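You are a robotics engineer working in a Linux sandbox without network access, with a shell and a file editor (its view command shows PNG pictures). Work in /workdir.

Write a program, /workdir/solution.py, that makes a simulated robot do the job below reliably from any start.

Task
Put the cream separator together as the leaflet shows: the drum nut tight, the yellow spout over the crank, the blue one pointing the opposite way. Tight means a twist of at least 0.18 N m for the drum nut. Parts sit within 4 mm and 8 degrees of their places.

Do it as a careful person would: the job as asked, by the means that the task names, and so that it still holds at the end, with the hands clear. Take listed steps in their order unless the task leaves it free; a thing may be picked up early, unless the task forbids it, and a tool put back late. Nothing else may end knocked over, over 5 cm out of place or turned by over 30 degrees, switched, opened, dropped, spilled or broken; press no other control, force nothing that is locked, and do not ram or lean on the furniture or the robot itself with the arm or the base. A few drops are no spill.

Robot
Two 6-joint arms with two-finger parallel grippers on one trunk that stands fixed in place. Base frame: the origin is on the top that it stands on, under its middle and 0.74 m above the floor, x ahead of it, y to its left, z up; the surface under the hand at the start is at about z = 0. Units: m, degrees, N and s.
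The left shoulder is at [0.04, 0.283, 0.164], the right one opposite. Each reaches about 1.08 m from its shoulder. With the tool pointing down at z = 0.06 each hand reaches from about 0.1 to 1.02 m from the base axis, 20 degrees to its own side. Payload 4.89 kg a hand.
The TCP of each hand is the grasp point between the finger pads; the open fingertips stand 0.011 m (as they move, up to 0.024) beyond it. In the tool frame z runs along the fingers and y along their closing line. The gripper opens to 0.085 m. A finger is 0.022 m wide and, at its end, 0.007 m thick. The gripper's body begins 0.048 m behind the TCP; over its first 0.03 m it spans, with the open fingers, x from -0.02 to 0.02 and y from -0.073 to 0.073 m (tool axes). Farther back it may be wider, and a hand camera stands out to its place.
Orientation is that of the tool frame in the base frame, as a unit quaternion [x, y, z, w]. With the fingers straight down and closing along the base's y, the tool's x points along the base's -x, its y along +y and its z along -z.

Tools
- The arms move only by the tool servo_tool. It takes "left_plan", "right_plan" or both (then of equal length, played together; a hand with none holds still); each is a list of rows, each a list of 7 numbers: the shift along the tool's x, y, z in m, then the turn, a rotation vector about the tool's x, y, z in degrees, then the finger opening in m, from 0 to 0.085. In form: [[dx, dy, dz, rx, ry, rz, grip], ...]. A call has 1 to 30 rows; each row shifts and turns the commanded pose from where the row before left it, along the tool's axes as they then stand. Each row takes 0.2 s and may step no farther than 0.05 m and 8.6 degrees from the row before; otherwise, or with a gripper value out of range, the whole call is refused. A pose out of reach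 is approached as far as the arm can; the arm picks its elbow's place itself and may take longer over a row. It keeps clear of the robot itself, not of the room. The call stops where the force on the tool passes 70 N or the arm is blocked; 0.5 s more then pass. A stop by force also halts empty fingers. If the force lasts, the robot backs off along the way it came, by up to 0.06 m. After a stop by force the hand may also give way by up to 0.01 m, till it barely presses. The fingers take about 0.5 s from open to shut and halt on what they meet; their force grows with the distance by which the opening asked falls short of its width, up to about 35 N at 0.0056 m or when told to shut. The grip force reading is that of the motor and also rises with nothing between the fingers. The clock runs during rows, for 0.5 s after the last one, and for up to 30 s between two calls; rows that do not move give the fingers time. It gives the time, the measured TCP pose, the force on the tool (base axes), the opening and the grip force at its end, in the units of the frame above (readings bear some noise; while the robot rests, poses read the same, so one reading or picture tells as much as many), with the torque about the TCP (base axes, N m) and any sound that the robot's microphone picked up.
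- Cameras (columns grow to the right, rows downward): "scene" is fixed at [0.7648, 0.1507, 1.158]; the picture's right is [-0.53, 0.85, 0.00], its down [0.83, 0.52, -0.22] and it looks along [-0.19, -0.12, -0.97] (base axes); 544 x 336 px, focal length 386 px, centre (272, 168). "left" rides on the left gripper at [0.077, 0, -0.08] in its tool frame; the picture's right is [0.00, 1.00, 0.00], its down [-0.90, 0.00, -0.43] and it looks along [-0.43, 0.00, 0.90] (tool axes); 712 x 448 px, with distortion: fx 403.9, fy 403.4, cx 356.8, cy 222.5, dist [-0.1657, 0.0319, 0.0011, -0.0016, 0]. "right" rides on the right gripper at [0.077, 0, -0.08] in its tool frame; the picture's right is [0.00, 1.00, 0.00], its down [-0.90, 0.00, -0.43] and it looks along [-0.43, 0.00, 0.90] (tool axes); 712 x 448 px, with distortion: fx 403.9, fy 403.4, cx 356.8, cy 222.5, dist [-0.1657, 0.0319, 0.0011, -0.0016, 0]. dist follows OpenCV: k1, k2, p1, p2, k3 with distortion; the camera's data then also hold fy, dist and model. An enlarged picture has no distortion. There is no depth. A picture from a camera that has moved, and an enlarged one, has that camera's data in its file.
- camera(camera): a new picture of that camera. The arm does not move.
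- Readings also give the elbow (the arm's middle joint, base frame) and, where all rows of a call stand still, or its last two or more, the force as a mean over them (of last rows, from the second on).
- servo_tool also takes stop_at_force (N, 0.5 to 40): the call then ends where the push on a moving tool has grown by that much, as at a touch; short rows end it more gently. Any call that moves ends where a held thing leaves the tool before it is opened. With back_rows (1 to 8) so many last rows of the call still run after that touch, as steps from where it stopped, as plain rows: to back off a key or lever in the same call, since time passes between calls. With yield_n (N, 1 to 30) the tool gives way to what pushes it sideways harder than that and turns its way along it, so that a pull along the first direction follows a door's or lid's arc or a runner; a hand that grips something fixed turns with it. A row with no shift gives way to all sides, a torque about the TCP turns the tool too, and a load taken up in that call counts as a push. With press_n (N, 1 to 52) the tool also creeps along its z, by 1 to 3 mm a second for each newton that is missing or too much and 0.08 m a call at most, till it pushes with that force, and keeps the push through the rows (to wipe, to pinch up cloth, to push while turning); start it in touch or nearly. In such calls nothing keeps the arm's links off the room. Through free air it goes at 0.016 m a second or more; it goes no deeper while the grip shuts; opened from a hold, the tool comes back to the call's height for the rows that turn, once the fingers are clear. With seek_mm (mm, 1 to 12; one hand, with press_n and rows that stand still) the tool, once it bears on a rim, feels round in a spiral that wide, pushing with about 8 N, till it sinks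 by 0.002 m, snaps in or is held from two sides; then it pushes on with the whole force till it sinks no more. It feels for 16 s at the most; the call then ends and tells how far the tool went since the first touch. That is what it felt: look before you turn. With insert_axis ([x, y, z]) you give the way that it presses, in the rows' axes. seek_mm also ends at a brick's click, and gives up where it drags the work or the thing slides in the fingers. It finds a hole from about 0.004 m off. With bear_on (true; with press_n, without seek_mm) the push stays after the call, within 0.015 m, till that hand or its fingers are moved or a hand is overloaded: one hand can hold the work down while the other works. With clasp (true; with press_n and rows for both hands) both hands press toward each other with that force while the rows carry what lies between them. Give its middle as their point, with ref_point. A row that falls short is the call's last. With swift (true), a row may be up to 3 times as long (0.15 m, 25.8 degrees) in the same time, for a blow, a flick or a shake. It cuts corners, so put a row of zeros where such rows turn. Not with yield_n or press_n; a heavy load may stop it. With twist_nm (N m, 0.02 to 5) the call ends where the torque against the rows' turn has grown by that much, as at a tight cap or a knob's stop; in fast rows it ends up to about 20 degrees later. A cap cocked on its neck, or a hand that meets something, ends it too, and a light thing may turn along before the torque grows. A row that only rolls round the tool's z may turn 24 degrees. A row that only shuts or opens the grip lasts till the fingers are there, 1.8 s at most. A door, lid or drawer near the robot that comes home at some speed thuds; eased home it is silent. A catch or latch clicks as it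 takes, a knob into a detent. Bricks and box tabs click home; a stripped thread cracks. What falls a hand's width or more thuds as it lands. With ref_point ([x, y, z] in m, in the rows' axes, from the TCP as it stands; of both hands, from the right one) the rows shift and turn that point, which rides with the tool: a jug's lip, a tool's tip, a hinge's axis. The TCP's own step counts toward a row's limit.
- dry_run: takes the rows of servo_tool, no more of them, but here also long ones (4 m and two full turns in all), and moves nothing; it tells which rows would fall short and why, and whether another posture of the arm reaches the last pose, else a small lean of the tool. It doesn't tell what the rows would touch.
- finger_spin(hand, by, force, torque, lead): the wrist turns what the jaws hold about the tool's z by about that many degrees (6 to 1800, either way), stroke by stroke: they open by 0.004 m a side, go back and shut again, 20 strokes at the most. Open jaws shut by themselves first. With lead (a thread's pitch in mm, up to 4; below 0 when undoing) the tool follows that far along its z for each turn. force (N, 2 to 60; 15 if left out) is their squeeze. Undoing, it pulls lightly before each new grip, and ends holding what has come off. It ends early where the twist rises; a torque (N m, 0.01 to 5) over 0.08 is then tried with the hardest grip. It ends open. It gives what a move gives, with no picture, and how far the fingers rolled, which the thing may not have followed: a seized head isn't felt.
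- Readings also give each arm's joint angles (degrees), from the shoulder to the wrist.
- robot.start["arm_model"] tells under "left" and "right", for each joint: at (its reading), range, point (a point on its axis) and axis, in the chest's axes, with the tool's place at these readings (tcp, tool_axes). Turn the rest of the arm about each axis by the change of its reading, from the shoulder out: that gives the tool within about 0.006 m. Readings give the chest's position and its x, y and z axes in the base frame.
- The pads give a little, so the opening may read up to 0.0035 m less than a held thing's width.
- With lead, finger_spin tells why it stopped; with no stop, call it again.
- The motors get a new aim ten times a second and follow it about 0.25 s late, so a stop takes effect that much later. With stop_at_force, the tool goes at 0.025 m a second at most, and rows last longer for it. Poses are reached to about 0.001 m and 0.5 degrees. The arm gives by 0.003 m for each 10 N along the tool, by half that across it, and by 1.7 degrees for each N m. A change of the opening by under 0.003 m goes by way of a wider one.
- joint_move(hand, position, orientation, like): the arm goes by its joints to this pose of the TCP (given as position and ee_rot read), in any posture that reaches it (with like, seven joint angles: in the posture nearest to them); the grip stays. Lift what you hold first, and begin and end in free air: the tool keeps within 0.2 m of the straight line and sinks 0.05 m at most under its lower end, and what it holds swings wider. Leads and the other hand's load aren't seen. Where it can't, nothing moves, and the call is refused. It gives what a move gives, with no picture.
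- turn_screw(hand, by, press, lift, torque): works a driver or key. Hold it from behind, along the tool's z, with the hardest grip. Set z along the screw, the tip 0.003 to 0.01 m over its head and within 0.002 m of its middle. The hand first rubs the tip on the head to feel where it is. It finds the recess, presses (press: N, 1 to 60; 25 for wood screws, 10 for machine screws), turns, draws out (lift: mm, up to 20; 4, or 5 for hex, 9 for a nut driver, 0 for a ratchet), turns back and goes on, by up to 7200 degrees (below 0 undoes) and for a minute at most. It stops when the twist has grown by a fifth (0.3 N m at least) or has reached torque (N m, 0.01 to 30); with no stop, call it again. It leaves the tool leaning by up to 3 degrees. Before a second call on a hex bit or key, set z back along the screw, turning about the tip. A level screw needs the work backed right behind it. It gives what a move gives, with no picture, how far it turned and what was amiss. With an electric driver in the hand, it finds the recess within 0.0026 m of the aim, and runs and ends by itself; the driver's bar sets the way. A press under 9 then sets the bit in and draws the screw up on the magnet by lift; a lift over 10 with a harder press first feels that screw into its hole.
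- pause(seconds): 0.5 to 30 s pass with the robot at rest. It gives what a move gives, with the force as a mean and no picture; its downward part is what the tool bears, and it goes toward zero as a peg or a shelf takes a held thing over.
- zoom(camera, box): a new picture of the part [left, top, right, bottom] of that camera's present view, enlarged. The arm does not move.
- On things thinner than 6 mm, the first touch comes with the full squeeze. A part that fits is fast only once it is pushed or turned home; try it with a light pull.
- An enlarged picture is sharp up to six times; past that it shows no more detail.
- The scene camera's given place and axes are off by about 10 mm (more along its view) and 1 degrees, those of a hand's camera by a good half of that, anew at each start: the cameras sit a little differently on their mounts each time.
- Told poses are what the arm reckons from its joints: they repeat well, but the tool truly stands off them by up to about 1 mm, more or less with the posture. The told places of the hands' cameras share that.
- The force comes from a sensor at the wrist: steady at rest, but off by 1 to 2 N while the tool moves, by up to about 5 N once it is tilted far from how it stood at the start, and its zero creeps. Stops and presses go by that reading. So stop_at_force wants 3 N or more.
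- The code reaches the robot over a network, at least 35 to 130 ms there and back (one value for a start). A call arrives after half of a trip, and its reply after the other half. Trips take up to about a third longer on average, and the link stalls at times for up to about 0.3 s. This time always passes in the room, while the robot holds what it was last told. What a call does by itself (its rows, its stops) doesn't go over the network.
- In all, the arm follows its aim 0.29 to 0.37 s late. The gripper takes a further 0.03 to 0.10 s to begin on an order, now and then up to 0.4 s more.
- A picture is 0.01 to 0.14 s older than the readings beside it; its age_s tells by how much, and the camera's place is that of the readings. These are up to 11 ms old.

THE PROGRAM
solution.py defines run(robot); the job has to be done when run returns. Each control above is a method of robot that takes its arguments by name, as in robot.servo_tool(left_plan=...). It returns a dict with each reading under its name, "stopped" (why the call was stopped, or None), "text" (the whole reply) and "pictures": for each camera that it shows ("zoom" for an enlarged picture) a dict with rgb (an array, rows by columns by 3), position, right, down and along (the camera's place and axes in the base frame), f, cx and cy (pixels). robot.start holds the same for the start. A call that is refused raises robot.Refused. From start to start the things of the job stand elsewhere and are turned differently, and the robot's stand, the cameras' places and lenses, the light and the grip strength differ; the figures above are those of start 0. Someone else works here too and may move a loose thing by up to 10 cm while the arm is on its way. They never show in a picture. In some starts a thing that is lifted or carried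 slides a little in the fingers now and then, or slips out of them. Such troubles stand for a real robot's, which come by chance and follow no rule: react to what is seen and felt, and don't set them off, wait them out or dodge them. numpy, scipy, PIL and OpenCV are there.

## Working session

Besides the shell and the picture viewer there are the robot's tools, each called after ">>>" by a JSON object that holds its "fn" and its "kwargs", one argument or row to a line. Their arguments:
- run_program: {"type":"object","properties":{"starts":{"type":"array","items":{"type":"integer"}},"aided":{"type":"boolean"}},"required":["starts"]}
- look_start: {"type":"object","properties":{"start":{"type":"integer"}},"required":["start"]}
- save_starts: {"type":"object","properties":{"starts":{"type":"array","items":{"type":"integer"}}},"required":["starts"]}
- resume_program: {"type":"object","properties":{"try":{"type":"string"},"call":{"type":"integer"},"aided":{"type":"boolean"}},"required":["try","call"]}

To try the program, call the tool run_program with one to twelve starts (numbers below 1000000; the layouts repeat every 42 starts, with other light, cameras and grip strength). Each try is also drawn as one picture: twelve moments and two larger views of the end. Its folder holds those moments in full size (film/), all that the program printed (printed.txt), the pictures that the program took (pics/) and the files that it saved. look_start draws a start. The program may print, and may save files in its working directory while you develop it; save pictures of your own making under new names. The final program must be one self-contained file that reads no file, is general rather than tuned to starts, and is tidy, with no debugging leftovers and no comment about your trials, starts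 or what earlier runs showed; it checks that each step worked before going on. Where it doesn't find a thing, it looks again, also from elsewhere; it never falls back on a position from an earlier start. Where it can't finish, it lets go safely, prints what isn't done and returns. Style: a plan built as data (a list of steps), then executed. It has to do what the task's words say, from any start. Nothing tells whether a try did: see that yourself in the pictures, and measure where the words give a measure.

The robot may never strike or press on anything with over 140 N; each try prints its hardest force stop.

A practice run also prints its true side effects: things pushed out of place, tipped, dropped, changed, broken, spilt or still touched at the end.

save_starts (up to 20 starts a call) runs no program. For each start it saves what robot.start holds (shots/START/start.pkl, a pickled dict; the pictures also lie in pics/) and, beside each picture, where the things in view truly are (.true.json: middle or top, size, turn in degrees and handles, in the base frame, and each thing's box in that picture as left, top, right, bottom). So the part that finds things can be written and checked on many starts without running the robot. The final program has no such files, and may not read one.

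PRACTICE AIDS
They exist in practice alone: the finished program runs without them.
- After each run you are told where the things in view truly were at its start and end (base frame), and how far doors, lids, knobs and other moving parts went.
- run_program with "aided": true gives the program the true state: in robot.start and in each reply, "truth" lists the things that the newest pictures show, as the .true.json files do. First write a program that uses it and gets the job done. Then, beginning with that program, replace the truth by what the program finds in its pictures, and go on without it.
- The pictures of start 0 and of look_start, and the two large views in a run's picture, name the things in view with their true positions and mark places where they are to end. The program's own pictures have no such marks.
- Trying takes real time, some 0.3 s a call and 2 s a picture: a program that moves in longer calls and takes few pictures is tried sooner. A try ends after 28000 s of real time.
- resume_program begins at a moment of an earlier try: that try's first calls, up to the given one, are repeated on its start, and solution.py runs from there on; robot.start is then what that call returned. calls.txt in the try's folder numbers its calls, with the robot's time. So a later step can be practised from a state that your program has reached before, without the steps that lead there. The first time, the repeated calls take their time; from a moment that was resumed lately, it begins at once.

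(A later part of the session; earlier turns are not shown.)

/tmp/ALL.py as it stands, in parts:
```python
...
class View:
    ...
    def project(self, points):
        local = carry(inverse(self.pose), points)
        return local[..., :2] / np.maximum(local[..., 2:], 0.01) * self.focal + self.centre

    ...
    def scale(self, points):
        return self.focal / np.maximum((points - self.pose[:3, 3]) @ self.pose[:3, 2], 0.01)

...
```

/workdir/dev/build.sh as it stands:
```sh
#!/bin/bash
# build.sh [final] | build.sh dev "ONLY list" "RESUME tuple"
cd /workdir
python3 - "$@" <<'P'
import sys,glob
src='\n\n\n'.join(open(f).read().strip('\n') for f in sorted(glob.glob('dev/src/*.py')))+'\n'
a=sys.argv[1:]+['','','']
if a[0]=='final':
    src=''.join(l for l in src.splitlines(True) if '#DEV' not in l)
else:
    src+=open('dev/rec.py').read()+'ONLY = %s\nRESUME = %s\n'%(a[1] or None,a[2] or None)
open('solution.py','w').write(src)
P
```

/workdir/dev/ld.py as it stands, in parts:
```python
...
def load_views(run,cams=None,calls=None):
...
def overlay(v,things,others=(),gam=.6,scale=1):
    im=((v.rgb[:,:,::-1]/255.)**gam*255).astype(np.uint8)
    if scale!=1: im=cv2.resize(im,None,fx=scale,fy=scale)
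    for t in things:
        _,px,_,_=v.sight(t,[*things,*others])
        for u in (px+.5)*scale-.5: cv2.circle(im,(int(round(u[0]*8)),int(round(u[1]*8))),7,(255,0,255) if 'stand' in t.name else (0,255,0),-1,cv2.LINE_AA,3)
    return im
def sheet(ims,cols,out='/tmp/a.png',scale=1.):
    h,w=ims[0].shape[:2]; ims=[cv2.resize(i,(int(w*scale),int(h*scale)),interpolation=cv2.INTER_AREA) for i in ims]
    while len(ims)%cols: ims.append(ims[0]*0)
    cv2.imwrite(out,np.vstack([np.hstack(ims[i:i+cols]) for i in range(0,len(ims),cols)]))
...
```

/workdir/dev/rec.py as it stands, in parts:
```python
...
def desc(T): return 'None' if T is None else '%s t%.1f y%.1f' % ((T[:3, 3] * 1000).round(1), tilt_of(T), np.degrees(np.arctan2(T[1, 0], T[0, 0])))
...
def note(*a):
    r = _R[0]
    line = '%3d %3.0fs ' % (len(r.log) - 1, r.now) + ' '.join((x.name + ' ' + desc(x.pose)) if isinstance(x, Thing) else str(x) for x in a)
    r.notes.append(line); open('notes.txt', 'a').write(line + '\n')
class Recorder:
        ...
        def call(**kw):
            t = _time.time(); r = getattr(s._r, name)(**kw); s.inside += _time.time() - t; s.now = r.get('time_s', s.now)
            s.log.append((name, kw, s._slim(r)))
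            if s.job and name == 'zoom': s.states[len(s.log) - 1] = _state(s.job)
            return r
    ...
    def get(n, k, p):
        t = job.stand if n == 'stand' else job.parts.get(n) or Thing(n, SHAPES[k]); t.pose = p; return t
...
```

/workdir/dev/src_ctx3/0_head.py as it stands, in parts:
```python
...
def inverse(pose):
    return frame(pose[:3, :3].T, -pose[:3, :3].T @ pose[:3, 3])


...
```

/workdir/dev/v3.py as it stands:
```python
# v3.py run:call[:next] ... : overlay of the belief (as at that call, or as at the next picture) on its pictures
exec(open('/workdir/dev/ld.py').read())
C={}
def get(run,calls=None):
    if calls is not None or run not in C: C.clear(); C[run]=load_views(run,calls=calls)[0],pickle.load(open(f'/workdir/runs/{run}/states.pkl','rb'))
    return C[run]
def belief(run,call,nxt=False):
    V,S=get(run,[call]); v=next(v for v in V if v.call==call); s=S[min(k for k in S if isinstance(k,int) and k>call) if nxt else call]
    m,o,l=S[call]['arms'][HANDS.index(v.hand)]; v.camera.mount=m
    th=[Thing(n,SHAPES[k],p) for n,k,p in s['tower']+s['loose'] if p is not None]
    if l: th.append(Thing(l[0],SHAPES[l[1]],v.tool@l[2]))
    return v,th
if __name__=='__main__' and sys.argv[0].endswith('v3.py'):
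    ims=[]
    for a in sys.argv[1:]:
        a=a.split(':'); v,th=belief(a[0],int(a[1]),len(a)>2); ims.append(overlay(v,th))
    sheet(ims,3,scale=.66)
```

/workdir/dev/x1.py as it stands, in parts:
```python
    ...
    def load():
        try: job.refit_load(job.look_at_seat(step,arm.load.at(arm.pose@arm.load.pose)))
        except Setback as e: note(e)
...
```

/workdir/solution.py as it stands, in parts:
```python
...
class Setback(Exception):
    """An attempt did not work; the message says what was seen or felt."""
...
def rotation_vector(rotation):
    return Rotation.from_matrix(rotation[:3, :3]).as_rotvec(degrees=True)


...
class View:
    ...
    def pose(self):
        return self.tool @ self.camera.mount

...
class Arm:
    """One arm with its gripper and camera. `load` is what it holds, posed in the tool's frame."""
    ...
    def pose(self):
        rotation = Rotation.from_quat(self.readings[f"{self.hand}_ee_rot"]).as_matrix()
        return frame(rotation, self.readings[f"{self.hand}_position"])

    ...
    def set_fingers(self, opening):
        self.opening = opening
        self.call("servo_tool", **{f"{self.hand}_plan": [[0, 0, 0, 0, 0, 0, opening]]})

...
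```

>>> {"fn": "run_program", "kwargs": {
  "starts": [15,17,18,19]
}}

```text
start 15: the program ran to its end; ended at 875 s after 329 calls; force stops 0; side effects: none; picture: runs/023_start15/film.png
truly, at the start (base frame, m): separator stand middle [0.533, 0.014, 0.071], turned 89.0 degrees; drum base middle [0.744, 0.39, 0.055], turned -63.0 degrees; cone disc middle [0.651, 0.145, 0.028], turned 89.0 degrees; cone disc middle [0.652, 0.225, 0.028], turned 89.0 degrees; cone disc middle [0.654, 0.305, 0.028], turned 89.0 degrees; cone disc middle [0.655, 0.385, 0.028], turned 89.0 degrees; drum hood middle [0.457, 0.158, 0.036], turned -144.0 degrees; skim milk spout middle [0.469, -0.192, 0.033], turned -91.0 degrees; cream spout middle [0.568, -0.289, 0.033], turned 89.0 degrees; float chamber middle [0.655, -0.15, 0.042], turned 89.0 degrees; milk float middle [0.72, -0.284, 0.028], turned 141.0 degrees; separator milk bowl middle [0.493, 0.289, 0.046], turned -5.0 degrees; separator crank middle [0.679, 0.008, 0.023], turned 89.0 degrees; drum nut middle [0.698, -0.395, 0.021], turned -177.0 degrees; separator board middle [0.573, 0.011, 0.019], turned 89.0 degrees; cream separator leaflet middle [0.241, -0.037, 0.133], turned 83.0 degrees
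truly, at the end (base frame, m): separator stand middle [0.533, 0.014, 0.071], turned 89.0 degrees; drum base middle [0.533, 0.012, 0.154], turned -92.0 degrees; cone disc middle [0.533, 0.012, 0.161], turned 70.0 degrees; cone disc middle [0.533, 0.012, 0.156], turned 134.0 degrees; cone disc middle [0.533, 0.011, 0.147], turned 61.0 degrees; cone disc middle [0.533, 0.012, 0.151], turned 51.0 degrees; drum hood middle [0.533, 0.012, 0.16], turned 159.0 degrees; skim milk spout middle [0.533, -0.023, 0.133], turned -91.0 degrees; cream spout middle [0.534, 0.045, 0.165], turned 89.0 degrees; float chamber middle [0.533, 0.011, 0.206], turned 108.0 degrees; milk float middle [0.533, 0.011, 0.217], turned 170.0 degrees; separator milk bowl middle [0.533, 0.011, 0.26], turned -34.0 degrees; separator crank middle [0.535, 0.097, 0.09], turned 89.0 degrees; cream separator leaflet middle [0.239, -0.035, 0.133], turned 83.0 degrees
Setback: the nut left the fingers.
Setback: the bowl left the fingers.
The cream separator is put together.
REAL 1525 s, in calls 1239 s

start 17: the program ran to its end; ended at 876 s after 315 calls; force stops 0; side effects: none; picture: runs/023_start17/film.png
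truly, at the start (base frame, m): separator stand middle [0.53, 0.051, 0.071], turned 90.0 degrees; drum base middle [0.559, 0.17, 0.055], turned -88.0 degrees; cone disc middle [0.645, 0.185, 0.028], turned 90.0 degrees; cone disc middle [0.645, 0.265, 0.028], turned 90.0 degrees; cone disc middle [0.645, 0.345, 0.028], turned 90.0 degrees; cone disc middle [0.645, 0.425, 0.028], turned 90.0 degrees; drum hood middle [0.445, 0.215, 0.036], turned 90.0 degrees; skim milk spout middle [0.47, -0.155, 0.033], turned -90.0 degrees; cream spout middle [0.57, -0.25, 0.033], turned 90.0 degrees; float chamber middle [0.655, -0.11, 0.042], turned 90.0 degrees; milk float middle [0.75, -0.347, 0.021], turned -174.0 degrees; separator milk bowl middle [0.484, 0.471, 0.044], turned -153.0 degrees; separator crank middle [0.676, 0.049, 0.023], turned 90.0 degrees; drum nut middle [0.667, -0.409, 0.007], turned 105.0 degrees; cream separator leaflet middle [0.248, -0.005, 0.133], turned 82.0 degrees; separator board middle [0.57, 0.05, 0.019], turned 90.0 degrees
truly, at the end (base frame, m): separator stand middle [0.53, 0.051, 0.071], turned 90.0 degrees; drum base middle [0.53, 0.05, 0.154], turned 177.0 degrees; cone disc middle [0.53, 0.05, 0.161], turned 71.0 degrees; cone disc middle [0.53, 0.05, 0.156], turned 62.0 degrees; cone disc middle [0.53, 0.05, 0.151], turned 51.0 degrees; cone disc middle [0.53, 0.05, 0.147], turned 51.0 degrees; drum hood middle [0.53, 0.05, 0.16], turned 72.0 degrees; skim milk spout middle [0.53, 0.016, 0.133], turned -90.0 degrees; cream spout middle [0.53, 0.084, 0.165], turned 91.0 degrees; float chamber middle [0.532, 0.049, 0.206], turned 100.0 degrees; milk float middle [0.532, 0.049, 0.217], turned -131.0 degrees; separator milk bowl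 middle [0.531, 0.05, 0.26], turned 140.0 degrees; separator crank middle [0.53, 0.135, 0.09], turned 90.0 degrees; cream separator leaflet middle [0.246, -0.004, 0.133], turned 83.0 degrees
The cream separator is put together.
REAL 1533 s, in calls 1311 s

start 18: the program ran to its end; ended at 944 s after 342 calls; force stops 0; side effects: none; picture: runs/023_start18/film.png
truly, at the start (base frame, m): separator stand middle [0.54, -0.062, 0.071], turned 90.0 degrees; drum base middle [0.726, 0.071, 0.055], turned 96.0 degrees; cone disc middle [0.654, 0.073, 0.028], turned 90.0 degrees; cone disc middle [0.654, 0.153, 0.028], turned 90.0 degrees; cone disc middle [0.653, 0.233, 0.028], turned 90.0 degrees; cone disc middle [0.653, 0.313, 0.028], turned 90.0 degrees; drum hood middle [0.425, 0.006, 0.036], turned -84.0 degrees; skim milk spout middle [0.48, -0.268, 0.033], turned -90.0 degrees; cream spout middle [0.581, -0.363, 0.033], turned 90.0 degrees; float chamber middle [0.665, -0.222, 0.042], turned 90.0 degrees; milk float middle [0.693, -0.487, 0.021], turned -14.0 degrees; separator milk bowl middle [0.448, 0.297, 0.046], turned -170.0 degrees; separator crank middle [0.686, -0.063, 0.023], turned 90.0 degrees; drum nut middle [0.759, -0.192, 0.007], turned 48.0 degrees; separator board middle [0.58, -0.063, 0.019], turned 90.0 degrees; cream separator leaflet middle [0.27, -0.058, 0.133], turned 88.0 degrees
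truly, at the end (base frame, m): separator stand middle [0.54, -0.062, 0.071], turned 90.0 degrees; drum base middle [0.54, -0.063, 0.154], turned 90.0 degrees; cone disc middle [0.54, -0.064, 0.151], turned 82.0 degrees; cone disc middle [0.54, -0.064, 0.147], turned 73.0 degrees; cone disc middle [0.539, -0.064, 0.156], turned 74.0 degrees; cone disc middle [0.54, -0.064, 0.161], turned 64.0 degrees; drum hood middle [0.539, -0.064, 0.16], turned -80.0 degrees; skim milk spout middle [0.54, -0.099, 0.133], turned -89.0 degrees; cream spout middle [0.539, -0.031, 0.165], turned 90.0 degrees; float chamber middle [0.54, -0.065, 0.206], turned 101.0 degrees; separator milk bowl middle [0.539, -0.065, 0.26], turned 170.0 degrees; separator crank middle [0.54, 0.022, 0.09], turned 90.0 degrees; drum nut middle [0.54, -0.063, 0.189], turned 53.0 degrees; cream separator leaflet middle [0.266, -0.058, 0.133], turned 88.0 degrees
Setback: the crank doesn't show in its seat.
The cream separator is put together.
REAL 1620 s, in calls 1355 s

start 19: the program ran to its end; ended at 832 s after 293 calls; force stops 0; side effects: none; picture: runs/023_start19/film.png
truly, at the start (base frame, m): separator stand middle [0.482, -0.015, 0.071], turned 99.0 degrees; drum base middle [0.497, 0.127, 0.055], turned 89.0 degrees; cone disc middle [0.606, 0.095, 0.028], turned 89.0 degrees; cone disc middle [0.608, 0.175, 0.028], turned 89.0 degrees; cone disc middle [0.609, 0.255, 0.028], turned 89.0 degrees; cone disc middle [0.611, 0.335, 0.028], turned 89.0 degrees; drum hood middle [0.407, 0.128, 0.036], turned 89.0 degrees; skim milk spout middle [0.425, -0.242, 0.033], turned -91.0 degrees; cream spout middle [0.59, -0.313, 0.033], turned 95.0 degrees; float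 chamber middle [0.651, -0.144, 0.042], turned 88.0 degrees; milk float middle [0.536, -0.17, 0.028], turned -79.0 degrees; separator milk bowl middle [0.404, 0.277, 0.046], turned 13.0 degrees; separator crank middle [0.635, -0.042, 0.023], turned 89.0 degrees; drum nut middle [0.697, -0.445, 0.014], turned -58.0 degrees; separator board middle [0.529, -0.039, 0.019], turned 89.0 degrees; cream separator leaflet middle [0.196, -0.129, 0.133], turned 96.0 degrees
truly, at the end (base frame, m): separator stand middle [0.482, -0.015, 0.071], turned 99.0 degrees; drum base middle [0.482, -0.016, 0.154], turned 95.0 degrees; cone disc middle [0.482, -0.016, 0.16], turned 82.0 degrees; cone disc middle [0.482, -0.016, 0.151], turned 125.0 degrees; cone disc middle [0.482, -0.016, 0.156], turned 60.0 degrees; cone disc middle [0.482, -0.016, 0.147], turned 57.0 degrees; drum hood middle [0.482, -0.016, 0.16], turned 99.0 degrees; skim milk spout middle [0.489, -0.05, 0.133], turned -80.0 degrees; cream spout middle [0.479, 0.018, 0.165], turned 99.0 degrees; float chamber middle [0.484, -0.016, 0.206], turned 109.0 degrees; milk float middle [0.485, -0.016, 0.217], turned -59.0 degrees; separator milk bowl middle [0.484, -0.017, 0.26], turned -16.0 degrees; separator crank middle [0.469, 0.068, 0.09], turned 99.0 degrees; cream separator leaflet middle [0.193, -0.13, 0.133], turned 95.0 degrees
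The cream separator is put together.
REAL 1462 s, in calls 1236 s
```

```bash
cd /workdir; for r in runs/023_*; do echo == $r; awk '/STEP fit crank/,/STEP empty/' $r/notes.txt | grep -E "push|seated|SETB|search|bowl|load" | cut -c1-110;  grep -E "push" $r/notes.txt | awk '{printf "%s ", $4 ($5 ~ /^[0-9]$/ ? $5 : "")} END {print ""}'; done
```

```text
== runs/023_start15
289 795s load crank [0.7] d[ 0.4 -0.2  0.1] r[-0.2  0.7  0.2]
295 806s push crank True out 13.9 [2.2, -1.1, 1.7]
298 810s load crank [0.67] d[-0.1 -0.   0.2] r[ 0.  -0.1  0. ]
305 824s push crank True out -2.3 [2.7, 1.5, 1.4]
306 824s load crank [0.68] d[-0.6 -0.7 -0.2] r[ 0.3 -0.5 -0.7]
309 827s seated crank 0.73 d[ 1.  -0.1  0.3] r[-0.  -2.9  0.2]
316 844s inspect bowl [0.65 2.61] d[-1.   0.5  1. ] r[-0.2  0.4  0. ]
drum drum drum drum drum drum drum disc1 disc2 disc3 disc4 hood nut blue yellow chamber float bowl crank crank 
== runs/023_start17
267 778s load crank [0.61] d[ 0.  -0.7 -0.1] r[ 0.3 -0.   0.9]
276 796s push crank True out -1.4 [-1.6, 3.5, 1.5]
277 796s load crank [0.61] d[ 0.2 -0.  -0.7] r[-0.2 -0.4  0.3]
280 800s seated crank 0.36 d[-1.9  0.5  0.1] r[1.  3.2 0.2]
286 815s inspect bowl [0.6  2.64] d[ 1.2 -0.7  1. ] r[-0.1  0.4  0. ]
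286 815s move bowl True left 0.09 d [ 0.  0. -1.] to [531.9  48.9 229.8] t0.4 y-20.0
288 820s glance bowl 0.72 d[ 0.4 -0.3 -0.3] r[ 0.1 -0.4 -0. ]
291 826s glance bowl 0.68 d[ 0.1 -0.2 -0.1] r[-0.1 -0.   0. ]
293 828s gripped bowl 4.8
302 844s inspect bowl [0.6  2.66] d[0.6 0.2 0.8] r[ 0.1  0.5 -0. ]
drum drum disc1 disc2 disc3 disc4 hood nut blue yellow chamber float bowl crank 
== runs/023_start18
286 823s load crank [0.59] d[ 1.   0.  -0.3] r[-0.1  0.5  0.2]
294 836s push crank True out 16.3 [-0.9, 0.5, -0.3]
297 840s load crank [0.55 0.39] d[ 0.4 -0.1  0.2] r[0.1 0.5 0. ]
305 853s push crank True out 15.7 [-1.6, 1.8, -0.9]
308 860s push crank True out 16.2 [-0.2, 0.4, 0.7]
312 870s push crank True out 0.1 [-1.5, 1.3, 0.2]
313 870s load crank [0.51 0.41] d[-0.2  0.   0.6] r[-0.   0.3  0.1]
316 873s seated crank 0.28 d[0.8 0.3 0.2] r[-0.4  0.1 -0.4]
316 873s SETBACK the crank doesn't show in its seat
324 888s search tower crank 0.5 crank [539.8  -9.3  72.7] t93.0 y82.4
330 914s inspect bowl [0.64 2.57] d[ 0.5 -2.  -0. ] r[ 0.  -0.3  0. ]
drum drum drum drum drum drum disc1 disc2 disc3 disc4 hood nut blue yellow chamber float bowl crank crank crank crank 
== runs/023_start19
263 765s load crank [0.66] d[0.4 1.1 0.2] r[-0.2  1.9  0.2]
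270 780s push crank True out -2.1 [4.3, 1.8, -6.0]
271 780s load crank [0.71] d[-0.6 -0.6 -0.3] r[ 0.3 -1.4 -0.6]
274 784s seated crank 0.7 d[ 0.3 -0.3  0.2] r[-1.3 -3.  -0.2]
281 802s inspect bowl [0.59 2.65] d[ 0.9 -0.9  0.5] r[-0.2  0.6 -0. ]
drum drum drum drum drum drum drum drum disc1 disc2 disc3 disc4 hood nut blue yellow chamber float bowl crank 
```

```bash
cd /workdir; cat >> dev/rec.py <<'P'
def _inject(p, only=None):
    plain, done = Arm.follow, set()
    def follow(self, poses, **options):
        rng = np.random.default_rng(int(abs(self.pose[:3, 3]).sum() * 1e6))
        name = self.load and self.load.name
        if name and name != 'leaflet' and name not in done and not options and len(poses) > 12 and (not only or any(o in name for o in only)):
            done.add(name)
            if rng.random() < p:
                k = int(rng.integers(3, min(len(poses) - 4, 27))); steps = [inverse(a) @ b for a, b in zip([self.pose, *poses], poses)][:k + 2]
                rows = [[*s[:3, 3].tolist(), *rotation_vector(s).tolist(), self.spread if i >= k else 0.] for i, s in enumerate(steps)]
                note('INJECT', name, 'row', k, 'of', len(poses), desc(poses[k] @ self.load.pose))
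                self.call('servo_tool', **{self.hand + '_plan': rows}); self.load = None; self.set_fingers(0.)
                raise Setback(f'the {name} left the fingers')
        return plain(self, poses, **options)
    Arm.follow = follow
P
dev/build.sh dev; echo "_inject(.55)" >> solution.py; tail -4 solution.py
```

```text
    Arm.follow = follow
ONLY = None
RESUME = None
_inject(.55)
```

>>> {"fn": "run_program", "kwargs": {
  "starts": [44,46,50,52],
  "aided": true
}}

```text
start 44: the program ran to its end; ended at 683 s after 222 calls; force stops 0; side effects: none; picture: runs/024_start44/film.png
truly, at the start (base frame, m): separator stand middle [0.481, 0.015, 0.071], turned 91.0 degrees; drum base middle [0.5, 0.131, 0.055], turned 89.0 degrees; cone disc middle [0.594, 0.151, 0.028], turned 91.0 degrees; cone disc middle [0.593, 0.231, 0.028], turned 91.0 degrees; cone disc middle [0.592, 0.311, 0.028], turned 91.0 degrees; cone disc middle [0.591, 0.391, 0.028], turned 91.0 degrees; drum hood middle [0.389, 0.159, 0.036], turned -44.0 degrees; skim milk spout middle [0.424, -0.192, 0.033], turned -89.0 degrees; cream spout middle [0.525, -0.286, 0.033], turned 91.0 degrees; float chamber middle [0.667, -0.121, 0.042], turned -5.0 degrees; milk float middle [0.679, -0.227, 0.028], turned 33.0 degrees; separator milk bowl middle [0.468, 0.341, 0.046], turned 165.0 degrees; separator crank middle [0.627, 0.015, 0.023], turned 91.0 degrees; drum nut middle [0.685, -0.358, 0.021], turned 24.0 degrees; cream separator leaflet middle [0.212, -0.106, 0.133], turned 95.0 degrees; separator board middle [0.521, 0.015, 0.019], turned 91.0 degrees
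truly, at the end (base frame, m): separator stand middle [0.481, 0.015, 0.071], turned 91.0 degrees; drum base middle [0.481, 0.014, 0.154], turned 89.0 degrees; cone disc middle [0.594, 0.151, 0.028], turned 91.0 degrees; cone disc middle [0.59, 0.218, 0.033], turned 92.0 degrees; cone disc middle [0.592, 0.311, 0.028], turned 91.0 degrees; cone disc middle [0.48, 0.013, 0.147], turned 51.0 degrees; drum hood middle [0.389, 0.159, 0.036], turned -44.0 degrees; skim milk spout middle [0.424, -0.192, 0.033], turned -89.0 degrees; cream spout middle [0.525, -0.286, 0.033], turned 91.0 degrees; float chamber middle [0.667, -0.121, 0.042], turned -5.0 degrees; milk float middle [0.679, -0.227, 0.028], turned 33.0 degrees; separator milk bowl middle [0.468, 0.341, 0.046], turned 165.0 degrees; separator crank middle [0.627, 0.015, 0.023], turned 91.0 degrees; drum nut middle [0.685, -0.358, 0.021], turned 24.0 degrees; cream separator leaflet middle [0.212, -0.103, 0.133], turned 96.0 degrees
Setback: the drum base left the fingers.
Setback: the disc 2 left the fingers.
Setback: no hand can get hold of the disc 2.
Setback: no hand can get hold of the disc 2.
Not done: fit disc 2, fit disc 3, fit disc 4, fit hood, fit nut, fit blue spout, lay ready crank, fit yellow spout, fit chamber, fit float, fit bowl, fit crank, inspect (the disc 2 is nowhere to be seen).
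REAL 1399 s, in calls 833 s

start 46: the program ran to its end; ended at 508 s after 186 calls; force stops 0; side effects: none; picture: runs/024_start46/film.png
truly, at the start (base frame, m): separator stand middle [0.482, 0.016, 0.071], turned -23.0 degrees; drum base middle [0.72, 0.073, 0.055], turned -175.0 degrees; cone disc middle [0.641, 0.133, 0.028], turned 90.0 degrees; cone disc middle [0.642, 0.213, 0.028], turned 90.0 degrees; cone disc middle [0.643, 0.293, 0.028], turned 90.0 degrees; cone disc middle [0.643, 0.373, 0.028], turned 90.0 degrees; drum hood middle [0.536, 0.174, 0.036], turned -86.0 degrees; skim milk spout middle [0.463, -0.205, 0.033], turned -90.0 degrees; cream spout middle [0.562, -0.301, 0.033], turned 90.0 degrees; float chamber middle [0.649, -0.162, 0.042], turned 90.0 degrees; milk float middle [0.683, -0.458, 0.014], turned -55.0 degrees; separator milk bowl middle [0.379, 0.346, 0.042], turned 85.0 degrees; separator crank middle [0.671, -0.003, 0.023], turned 90.0 degrees; drum nut middle [0.461, -0.353, 0.021], turned -162.0 degrees; separator board middle [0.565, -0.001, 0.019], turned 90.0 degrees; cream separator leaflet middle [0.255, -0.044, 0.133], turned 89.0 degrees
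truly, at the end (base frame, m): separator stand middle [0.482, 0.016, 0.071], turned -23.0 degrees; drum base middle [0.48, 0.017, 0.154], turned 154.0 degrees; cone disc middle [0.641, 0.133, 0.028], turned 90.0 degrees; cone disc middle [0.642, 0.213, 0.028], turned 90.0 degrees; cone disc middle [0.48, 0.017, 0.147], turned 44.0 degrees; cone disc middle [0.642, 0.357, 0.033], turned 84.0 degrees; drum hood middle [0.536, 0.174, 0.036], turned -86.0 degrees; skim milk spout middle [0.463, -0.205, 0.033], turned -90.0 degrees; cream spout middle [0.562, -0.301, 0.033], turned 90.0 degrees; float chamber middle [0.649, -0.162, 0.042], turned 90.0 degrees; milk float middle [0.683, -0.458, 0.014], turned -55.0 degrees; separator milk bowl middle [0.379, 0.346, 0.042], turned 85.0 degrees; separator crank middle [0.671, -0.003, 0.023], turned 90.0 degrees; drum nut middle [0.461, -0.353, 0.021], turned -162.0 degrees; cream separator leaflet middle [0.251, -0.044, 0.133], turned 89.0 degrees
Setback: the disc 1 left the fingers.
Setback: the disc 2 left the fingers.
Not done: fit disc 2, fit disc 3, fit disc 4, fit hood, fit nut, fit blue spout, lay ready crank, fit yellow spout, fit chamber, fit float, fit bowl, fit crank, inspect (the disc 2 is nowhere to be seen).
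REAL 1097 s, in calls 645 s

start 50: the program ran to its end; ended at 486 s after 177 calls; force stops 0; side effects: none; picture: runs/024_start50/film.png
truly, at the start (base frame, m): separator stand middle [0.442, -0.048, 0.071], turned -2.0 degrees; drum base middle [0.513, 0.087, 0.055], turned 57.0 degrees; cone disc middle [0.595, 0.035, 0.028], turned 90.0 degrees; cone disc middle [0.595, 0.115, 0.028], turned 90.0 degrees; cone disc middle [0.595, 0.195, 0.028], turned 90.0 degrees; cone disc middle [0.595, 0.275, 0.028], turned 90.0 degrees; drum hood middle [0.515, 0.354, 0.022], turned -179.0 degrees; skim milk spout middle [0.42, -0.305, 0.033], turned -90.0 degrees; cream spout middle [0.52, -0.4, 0.033], turned 90.0 degrees; float chamber middle [0.626, -0.221, 0.042], turned -76.0 degrees; milk float middle [0.426, -0.467, 0.028], turned -70.0 degrees; separator milk bowl middle [0.386, 0.25, 0.046], turned 171.0 degrees; separator crank middle [0.626, -0.101, 0.023], turned 90.0 degrees; drum nut middle [0.612, -0.537, 0.007], turned -111.0 degrees; separator board middle [0.52, -0.1, 0.019], turned 90.0 degrees
truly, at the end (base frame, m): separator stand middle [0.442, -0.048, 0.071], turned -2.0 degrees; drum base middle [0.441, -0.048, 0.154], turned -1.0 degrees; cone disc middle [0.596, 0.035, 0.028], turned 84.0 degrees; cone disc middle [0.441, -0.049, 0.147], turned 68.0 degrees; cone disc middle [0.441, -0.049, 0.151], turned 110.0 degrees; cone disc middle [0.595, 0.275, 0.028], turned 90.0 degrees; drum hood middle [0.515, 0.354, 0.022], turned -179.0 degrees; skim milk spout middle [0.42, -0.305, 0.033], turned -90.0 degrees; cream spout middle [0.52, -0.4, 0.033], turned 90.0 degrees; float chamber middle [0.626,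 -0.221, 0.042], turned -76.0 degrees; milk float middle [0.426, -0.467, 0.028], turned -70.0 degrees; separator milk bowl middle [0.386, 0.25, 0.046], turned 171.0 degrees; separator crank middle [0.626, -0.101, 0.023], turned 90.0 degrees; drum nut middle [0.612, -0.537, 0.007], turned -111.0 degrees; cream separator leaflet middle [0.178, -0.109, 0.133], turned 95.0 degrees
Setback: the disc 3 left the fingers.
Setback: no hand can get hold of the disc 3.
Setback: no hand can get hold of the disc 3.
Setback: no hand can get hold of the disc 3.
Setback: no hand can get hold of the disc 3.
Setback: no hand can get hold of the disc 3.
Setback: no hand can get hold of the disc 3.
Setback: no hand can get hold of the disc 3.
Setback: no hand can get hold of the disc 3.
Not done: fit disc 3, fit disc 4, fit hood, fit nut, fit blue spout, lay ready crank, fit yellow spout, fit chamber, fit float, fit bowl, fit crank, inspect (the disc 3 could not be brought to its place).
REAL 909 s, in calls 623 s

start 52: the program ran to its end; ended at 561 s after 135 calls; force stops 0; side effects: none; picture: runs/024_start52/film.png
truly, at the start (base frame, m): separator stand middle [0.485, -0.055, 0.071], turned -5.0 degrees; drum base middle [0.72, 0.186, 0.055], turned 31.0 degrees; cone disc middle [0.638, 0.042, 0.028], turned 89.0 degrees; cone disc middle [0.639, 0.122, 0.028], turned 89.0 degrees; cone disc middle [0.641, 0.202, 0.028], turned 89.0 degrees; cone disc middle [0.642, 0.282, 0.028], turned 89.0 degrees; drum hood middle [0.525, 0.209, 0.036], turned 109.0 degrees; skim milk spout middle [0.458, -0.295, 0.033], turned -91.0 degrees; cream spout middle [0.557, -0.392, 0.033], turned 89.0 degrees; float chamber middle [0.644, -0.253, 0.042], turned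 89.0 degrees; milk float middle [0.697, -0.378, 0.028], turned 168.0 degrees; separator milk bowl middle [0.478, 0.339, 0.042], turned 92.0 degrees; separator crank middle [0.667, -0.094, 0.023], turned 89.0 degrees; drum nut middle [0.703, -0.454, 0.021], turned -46.0 degrees; separator board middle [0.561, -0.091, 0.019], turned 89.0 degrees; cream separator leaflet middle [0.246, -0.049, 0.133], turned 93.0 degrees
truly, at the end (base frame, m): separator stand middle [0.485, -0.055, 0.071], turned -5.0 degrees; drum base middle [0.498, 0.1, 0.034], turned 93.0 degrees; cone disc middle [0.638, 0.042, 0.028], turned 89.0 degrees; cone disc middle [0.639, 0.122, 0.028], turned 89.0 degrees; cone disc middle [0.641, 0.202, 0.028], turned 89.0 degrees; cone disc middle [0.642, 0.282, 0.028], turned 89.0 degrees; drum hood middle [0.525, 0.209, 0.036], turned 109.0 degrees; skim milk spout middle [0.458, -0.295, 0.033], turned -91.0 degrees; cream spout middle [0.557, -0.392, 0.033], turned 89.0 degrees; float chamber middle [0.644, -0.253, 0.042], turned 89.0 degrees; milk float middle [0.697, -0.378, 0.028], turned 168.0 degrees; separator milk bowl middle [0.478, 0.339, 0.042], turned 92.0 degrees; separator crank middle [0.667, -0.094, 0.023], turned 89.0 degrees; drum nut middle [0.703, -0.454, 0.021], turned -46.0 degrees; cream separator leaflet middle [0.244, -0.049, 0.133], turned 92.0 degrees
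Setback: the drum base left the fingers.
Not done: fit drum base, fit disc 1, fit disc 2, fit disc 3, fit disc 4, fit hood, fit nut, fit blue spout, lay ready crank, fit yellow spout, fit chamber, fit float, fit bowl, fit crank, inspect (the drum base is nowhere to be seen).
REAL 1920 s, in calls 643 s
```

```bash
cd /workdir; for r in 44 46 50 52; do echo == $r; grep -A12 INJECT runs/024_start$r/notes.txt | grep -E "INJECT|search|SETB" | cut -c1-110 | head -14; done; python3 - <<'P'
import pickle
L=pickle.load(open('runs/024_start52/log.pkl','rb'))
for i in range(50,60):
    print(i,L[i][0],[t for t in L[i][2].get('truth',[]) if 'drum base' in t['name']][:1])
P
```

```text
== 44
 46 120s INJECT drum base row 8 of 13 [489.   43.7 164.3] t0.1 y-37.0
 48 124s SETBACK the drum base left the fingers
 57 139s search tower drum base 0.03 drum base [478.9  11.8 115.8] t1.7 y90.9
 61 152s search drum base False 0.18 drum base [484.9 148.6  15.1] t0.6 y0.0
 61 152s search drum base True 0.53 drum base [477.4 133.3  24.2] t48.2 y155.7
119 275s INJECT disc 2 row 6 of 15 [581.6 190.5 171. ] t0.1 y-13.3
121 279s SETBACK the disc 2 left the fingers
128 290s search disc 2 False 0.07 disc 2 [386.4  66.4  14.5] t0.0 y-0.0
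128 290s search disc 2 True 0.4 disc 2 [403.1 172.7  34.6] t174.6 y12.1
128 290s SETBACK no hand can get hold of the disc 2
134 312s search disc 2 False 0.0 disc 2 [282.5  91.3   0. ] t0.0 y0.0
134 312s search disc 2 True 0.18 disc 2 [565.3  -6.6  32.9] t176.1 y4.1
136 320s search disc 2 False 0.0 None
136 320s search disc 2 True 0.48 disc 2 [288.8 118.7  20.6] t175.9 y-8.1
== 46
 71 169s INJECT disc 1 row 8 of 16 [583.6 141.5 170.7] t0.1 y-16.5
 73 174s SETBACK the disc 1 left the fingers
 82 189s search tower disc 1 0.0 None
 86 203s search disc 1 False 0.57 disc 1 [602.9 171.   13.8] t0.3 y-0.0
109 253s INJECT disc 2 row 5 of 18 [639.5 333.  122. ] t0.1 y5.6
111 256s SETBACK the disc 2 left the fingers
118 269s search disc 2 False 0.08 disc 2 [557.4 433.6   0. ] t0.2 y0.0
118 269s search disc 2 True 0.02 disc 2 [481.8 239.8  30.2] t141.5 y29.3
120 276s search disc 2 False 0.07 disc 2 [789.1 177.3  -1.2] t0.4 y0.0
120 276s search disc 2 True 0.0 disc 2 [639.2 364.   17.6] t140.4 y-93.2
133 297s search disc 2 False 0.18 disc 2 [ 555.8 -329.8   20. ] t0.8 y0.0
133 297s search disc 2 True 0.28 disc 2 [ 550.  -341.4   36.4] t144.3 y-6.7
139 339s search tower disc 2 0.0 None
143 354s search disc 2 False 0.17 disc 2 [ 557.  -332.3   11.7] t1.2 y0.0
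== 50
 95 221s INJECT disc 3 row 5 of 13 [567.6  21.2 139.2] t0.1 y29.6
 97 224s SETBACK the disc 3 left the fingers
106 239s search tower disc 3 0.31 disc 3 [440.3 -47.7 148.5] t176.7 y1.9
106 239s SETBACK no hand can get hold of the disc 3
114 267s search tower disc 3 0.31 disc 3 [440.2 -47.7 149.1] t173.4 y2.0
114 267s SETBACK no hand can get hold of the disc 3
122 294s search tower disc 3 0.33 disc 3 [440.2 -47.6 149.7] t175.4 y1.9
122 294s SETBACK no hand can get hold of the disc 3
130 322s search tower disc 3 0.37 disc 3 [440.2 -47.6 149.4] t173.3 y1.8
130 322s SETBACK no hand can get hold of the disc 3
138 351s search tower disc 3 0.42 disc 3 [440.4 -48.  152. ] t177.8 y1.6
138 351s SETBACK no hand can get hold of the disc 3
== 52
 46 120s INJECT drum base row 9 of 16 [586.9  20.6 148.1] t0.0 y-25.2
 48 124s SETBACK the drum base left the fingers
 57 138s search tower drum base 0.04 drum base [479.8 -58.3 114.6] t0.7 y-4.6
 61 151s search drum base False 0.0 None
 61 151s search drum base True 0.38 drum base [533.5  86.   48.5] t111.4 y-112.0
 63 162s search drum base False 0.0 None
 63 162s search drum base True 0.35 drum base [533.5  86.2  49.3] t111.5 y-112.0
 76 189s search drum base False 0.28 drum base [ 553.8 -420.7   12.8] t1.7 y-0.0
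 76 189s search drum base True 0.28 drum base [ 475.3 -242.6   25.3] t49.1 y-53.9
 81 230s search drum base False 0.0 None
 81 230s search drum base True 0.33 drum base [533.7  86.1  49.3] t111.7 y-111.9
 83 263s search drum base False 0.0 None
50 servo_tool [{'name': 'drum base', 'centre': [0.498, 0.1, 0.034], 'size': [0.058, 0.058, 0.081], 'yaw': 93.0, 'tilt': 112, 'foot_top_z': [-0.019, 0.087]}]
51 servo_tool [{'name': 'drum base', 'centre': [0.498, 0.1, 0.034], 'size': [0.058, 0.058, 0.081], 'yaw': 93.0, 'tilt': 112, 'foot_top_z': [-0.019, 0.087]}]
52 servo_tool [{'name': 'drum base', 'centre': [0.498, 0.1, 0.034], 'size': [0.058, 0.058, 0.081], 'yaw': 93.0, 'tilt': 112, 'foot_top_z': [-0.019, 0.087]}]
53 zoom [{'name': 'drum base', 'centre': [0.498, 0.1, 0.034], 'size': [0.058, 0.058, 0.081], 'yaw': 93.0, 'tilt': 112, 'foot_top_z': [-0.019, 0.087]}]
54 servo_tool [{'name': 'drum base', 'centre': [0.498, 0.1, 0.034], 'size': [0.058, 0.058, 0.081], 'yaw': 93.0, 'tilt': 112, 'foot_top_z': [-0.019, 0.087]}]
55 zoom [{'name': 'drum base', 'centre': [0.498, 0.1, 0.034], 'size': [0.058, 0.058, 0.081], 'yaw': 93.0, 'tilt': 112, 'foot_top_z': [-0.019, 0.087]}]
56 servo_tool [{'name': 'drum base', 'centre': [0.498, 0.1, 0.034], 'size': [0.058, 0.058, 0.081], 'yaw': 93.0, 'tilt': 112, 'foot_top_z': [-0.019, 0.087]}]
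57 zoom [{'name': 'drum base', 'centre': [0.498, 0.1, 0.034], 'size': [0.058, 0.058, 0.081], 'yaw': 93.0, 'tilt': 112, 'foot_top_z': [-0.019, 0.087]}]
58 servo_tool [{'name': 'drum base', 'centre': [0.498, 0.1, 0.034], 'size': [0.058, 0.058, 0.081], 'yaw': 93.0, 'tilt': 112, 'foot_top_z': [-0.019, 0.087]}]
59 zoom [{'name': 'drum base', 'centre': [0.498, 0.1, 0.034], 'size': [0.058, 0.058, 0.081], 'yaw': 93.0, 'tilt': 112, 'foot_top_z': [-0.019, 0.087]}]
```

```bash
cd /workdir; cat > dev/tr.py <<'P'
# true states of tilted / moved things after each injection, and the close pictures
exec(open('/workdir/dev/ld.py').read())
ims=[]
for a in sys.argv[1:]:
    run,c0,c1,name=a.split(':'); V,_,_,L=load_views(run,calls=range(int(c0),int(c1)))
    ts=[t for v in V for t in v.truth or [] if name in t['name']]; seen=set()
    for t in ts:
        if str(t['centre']) not in seen and (t.get('tilt') or 'disc' not in name or t['yaw']%90>3): print(run,t); tt=t
        seen.add(str(t['centre']))
    for v in V[-2:]:
        p=v.project(np.array([tt['centre']]))[0]; k=200/(v.scale(np.array([tt['centre']]))[0]*.06)
        o=overlay(v,[],scale=k); x,y=(p*k).astype(int); o=cv2.copyMakeBorder(o,900,900,900,900,0); ims.append(o[y+730:y+1070,x+730:x+1070])
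sheet(ims,4)
P
python3 dev/tr.py 024_start44:122:129:disc 024_start46:112:119:disc 024_start50:98:107:disc 024_start52:58:64:base
```

```text
024_start44 {'name': 'cone disc', 'centre': [0.59, 0.218, 0.033], 'size': [0.048, 0.048, 0.018], 'yaw': 92.0, 'tilt': 29, 'foot_top_z': [0.012, 0.054]}
024_start44 {'name': 'cone disc', 'centre': [0.48, 0.013, 0.147], 'size': [0.048, 0.048, 0.018], 'yaw': 51.0, 'tilt': 0, 'foot_top_z': [0.138, 0.155]}
024_start46 {'name': 'cone disc', 'centre': [0.48, 0.017, 0.147], 'size': [0.048, 0.048, 0.018], 'yaw': 44.0, 'tilt': 0, 'foot_top_z': [0.138, 0.155]}
024_start46 {'name': 'cone disc', 'centre': [0.642, 0.357, 0.033], 'size': [0.048, 0.048, 0.018], 'yaw': 84.0, 'tilt': 29, 'foot_top_z': [0.014, 0.053]}
024_start50 {'name': 'cone disc', 'centre': [0.596, 0.035, 0.028], 'size': [0.048, 0.048, 0.018], 'yaw': 84.0, 'tilt': 3, 'foot_top_z': [0.018, 0.038]}
024_start50 {'name': 'cone disc', 'centre': [0.441, -0.049, 0.147], 'size': [0.048, 0.048, 0.018], 'yaw': 68.0, 'tilt': 0, 'foot_top_z': [0.138, 0.155]}
024_start50 {'name': 'cone disc', 'centre': [0.441, -0.049, 0.151], 'size': [0.048, 0.048, 0.018], 'yaw': 110.0, 'tilt': 0, 'foot_top_z': [0.142, 0.16]}
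024_start52 {'name': 'drum base', 'centre': [0.498, 0.1, 0.034], 'size': [0.058, 0.058, 0.081], 'yaw': 93.0, 'tilt': 112, 'foot_top_z': [-0.019, 0.087]}
```

View /tmp/a.png

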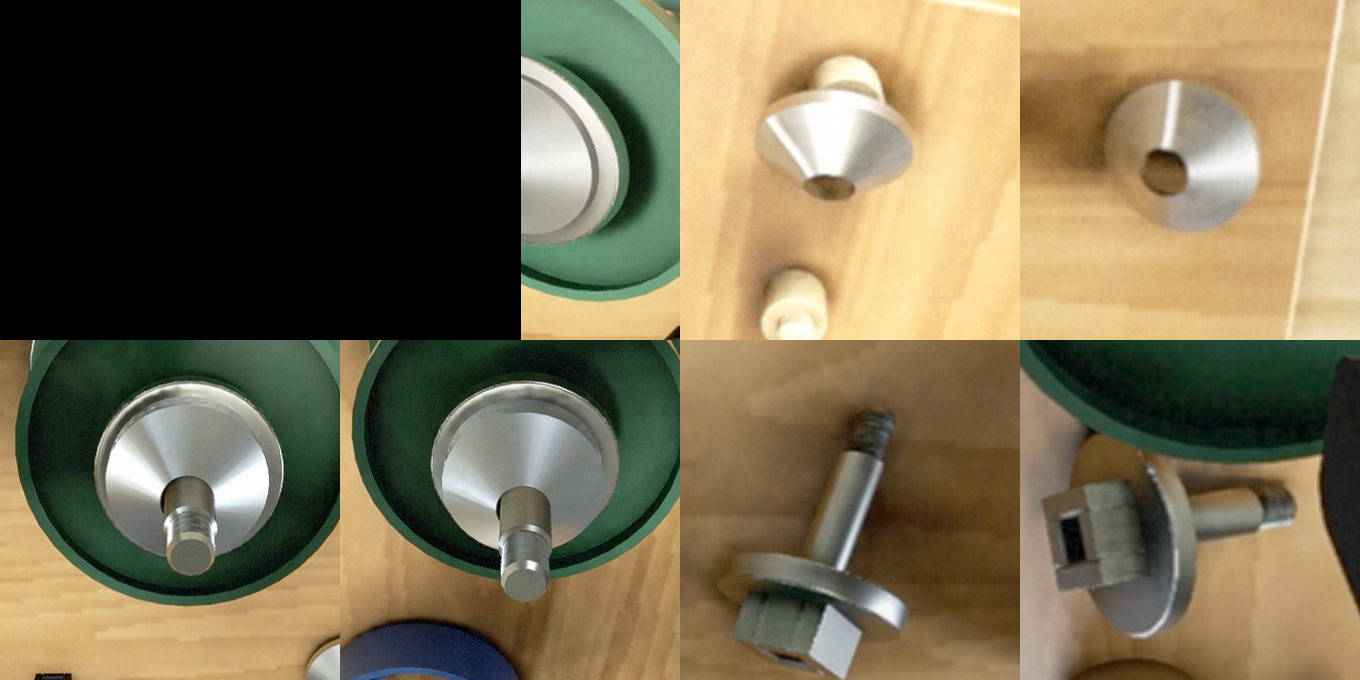

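```bash
cd /workdir; python3 dev/v3.py 024_start44:135 024_start44:136 024_start44:128 024_start46:116 024_start46:118 024_start50:104; grep -n "" runs/024_start44/calls.txt | sed -n 122,137p | awk '{printf "%s:%s ", $1,$4}'
```

```text
122:122:pause 123:123:servo_tool 124:124:servo_tool 125:125:servo_tool 126:126:zoom 127:127:servo_tool 128:128:zoom 129:129:pause 130:130:servo_tool 131:131:servo_tool 132:132:zoom 133:133:servo_tool 134:134:zoom 135:135:servo_tool 136:136:zoom 137:137:pause Traceback (most recent call last):
  File "/workdir/dev/v3.py", line 16, in <module>
    a=a.split(':'); v,th=belief(a[0],int(a[1]),len(a)>2); ims.append(overlay(v,th))
                         ~~~~~~^^^^^^^^^^^^^^^^^^^^^^^^^
  File "/workdir/dev/v3.py", line 8, in belief
    V,S=get(run,[call]); v=next(v for v in V if v.call==call); s=S[min(k for k in S if isinstance(k,int) and k>call) if nxt else call]
                           ~~~~^^^^^^^^^^^^^^^^^^^^^^^^^^^^^^
StopIteration
```

View /tmp/a.png

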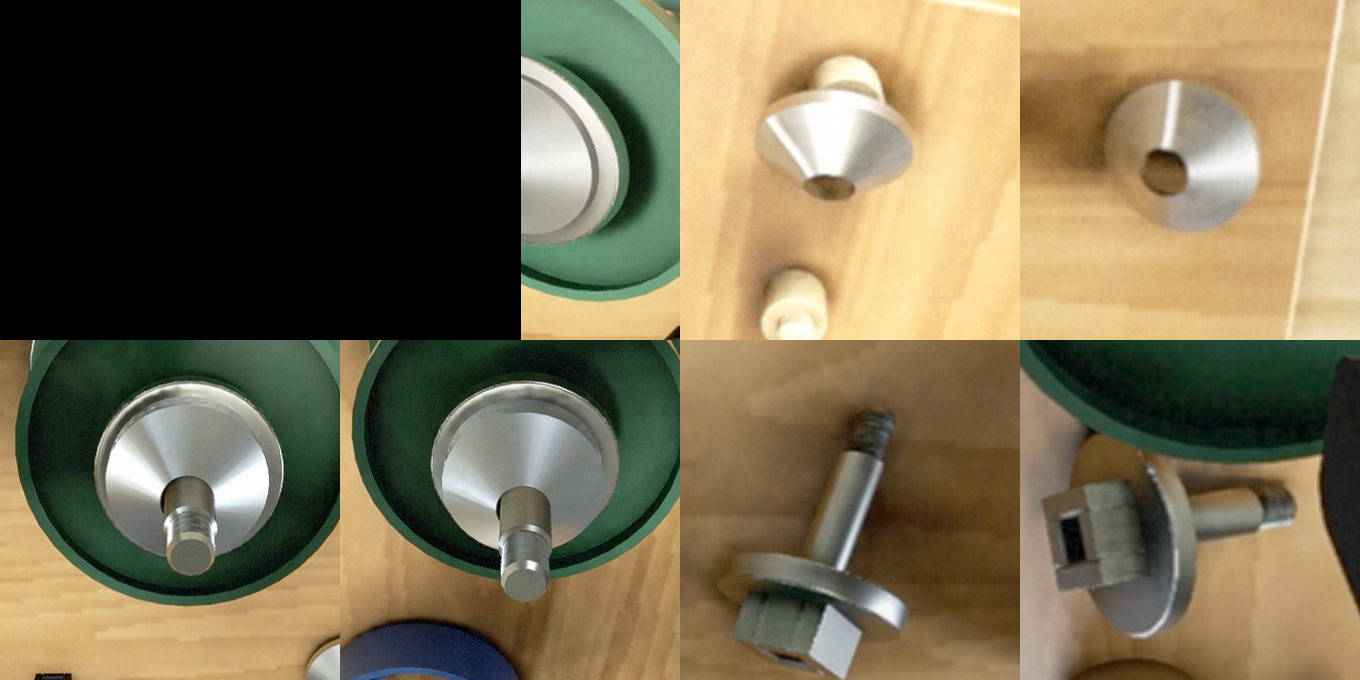

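```bash
cd /workdir; python3 dev/v3.py 024_start44:134 024_start44:136 024_start44:126 024_start44:128 024_start46:116 024_start46:118
```

```text
(no output)
```

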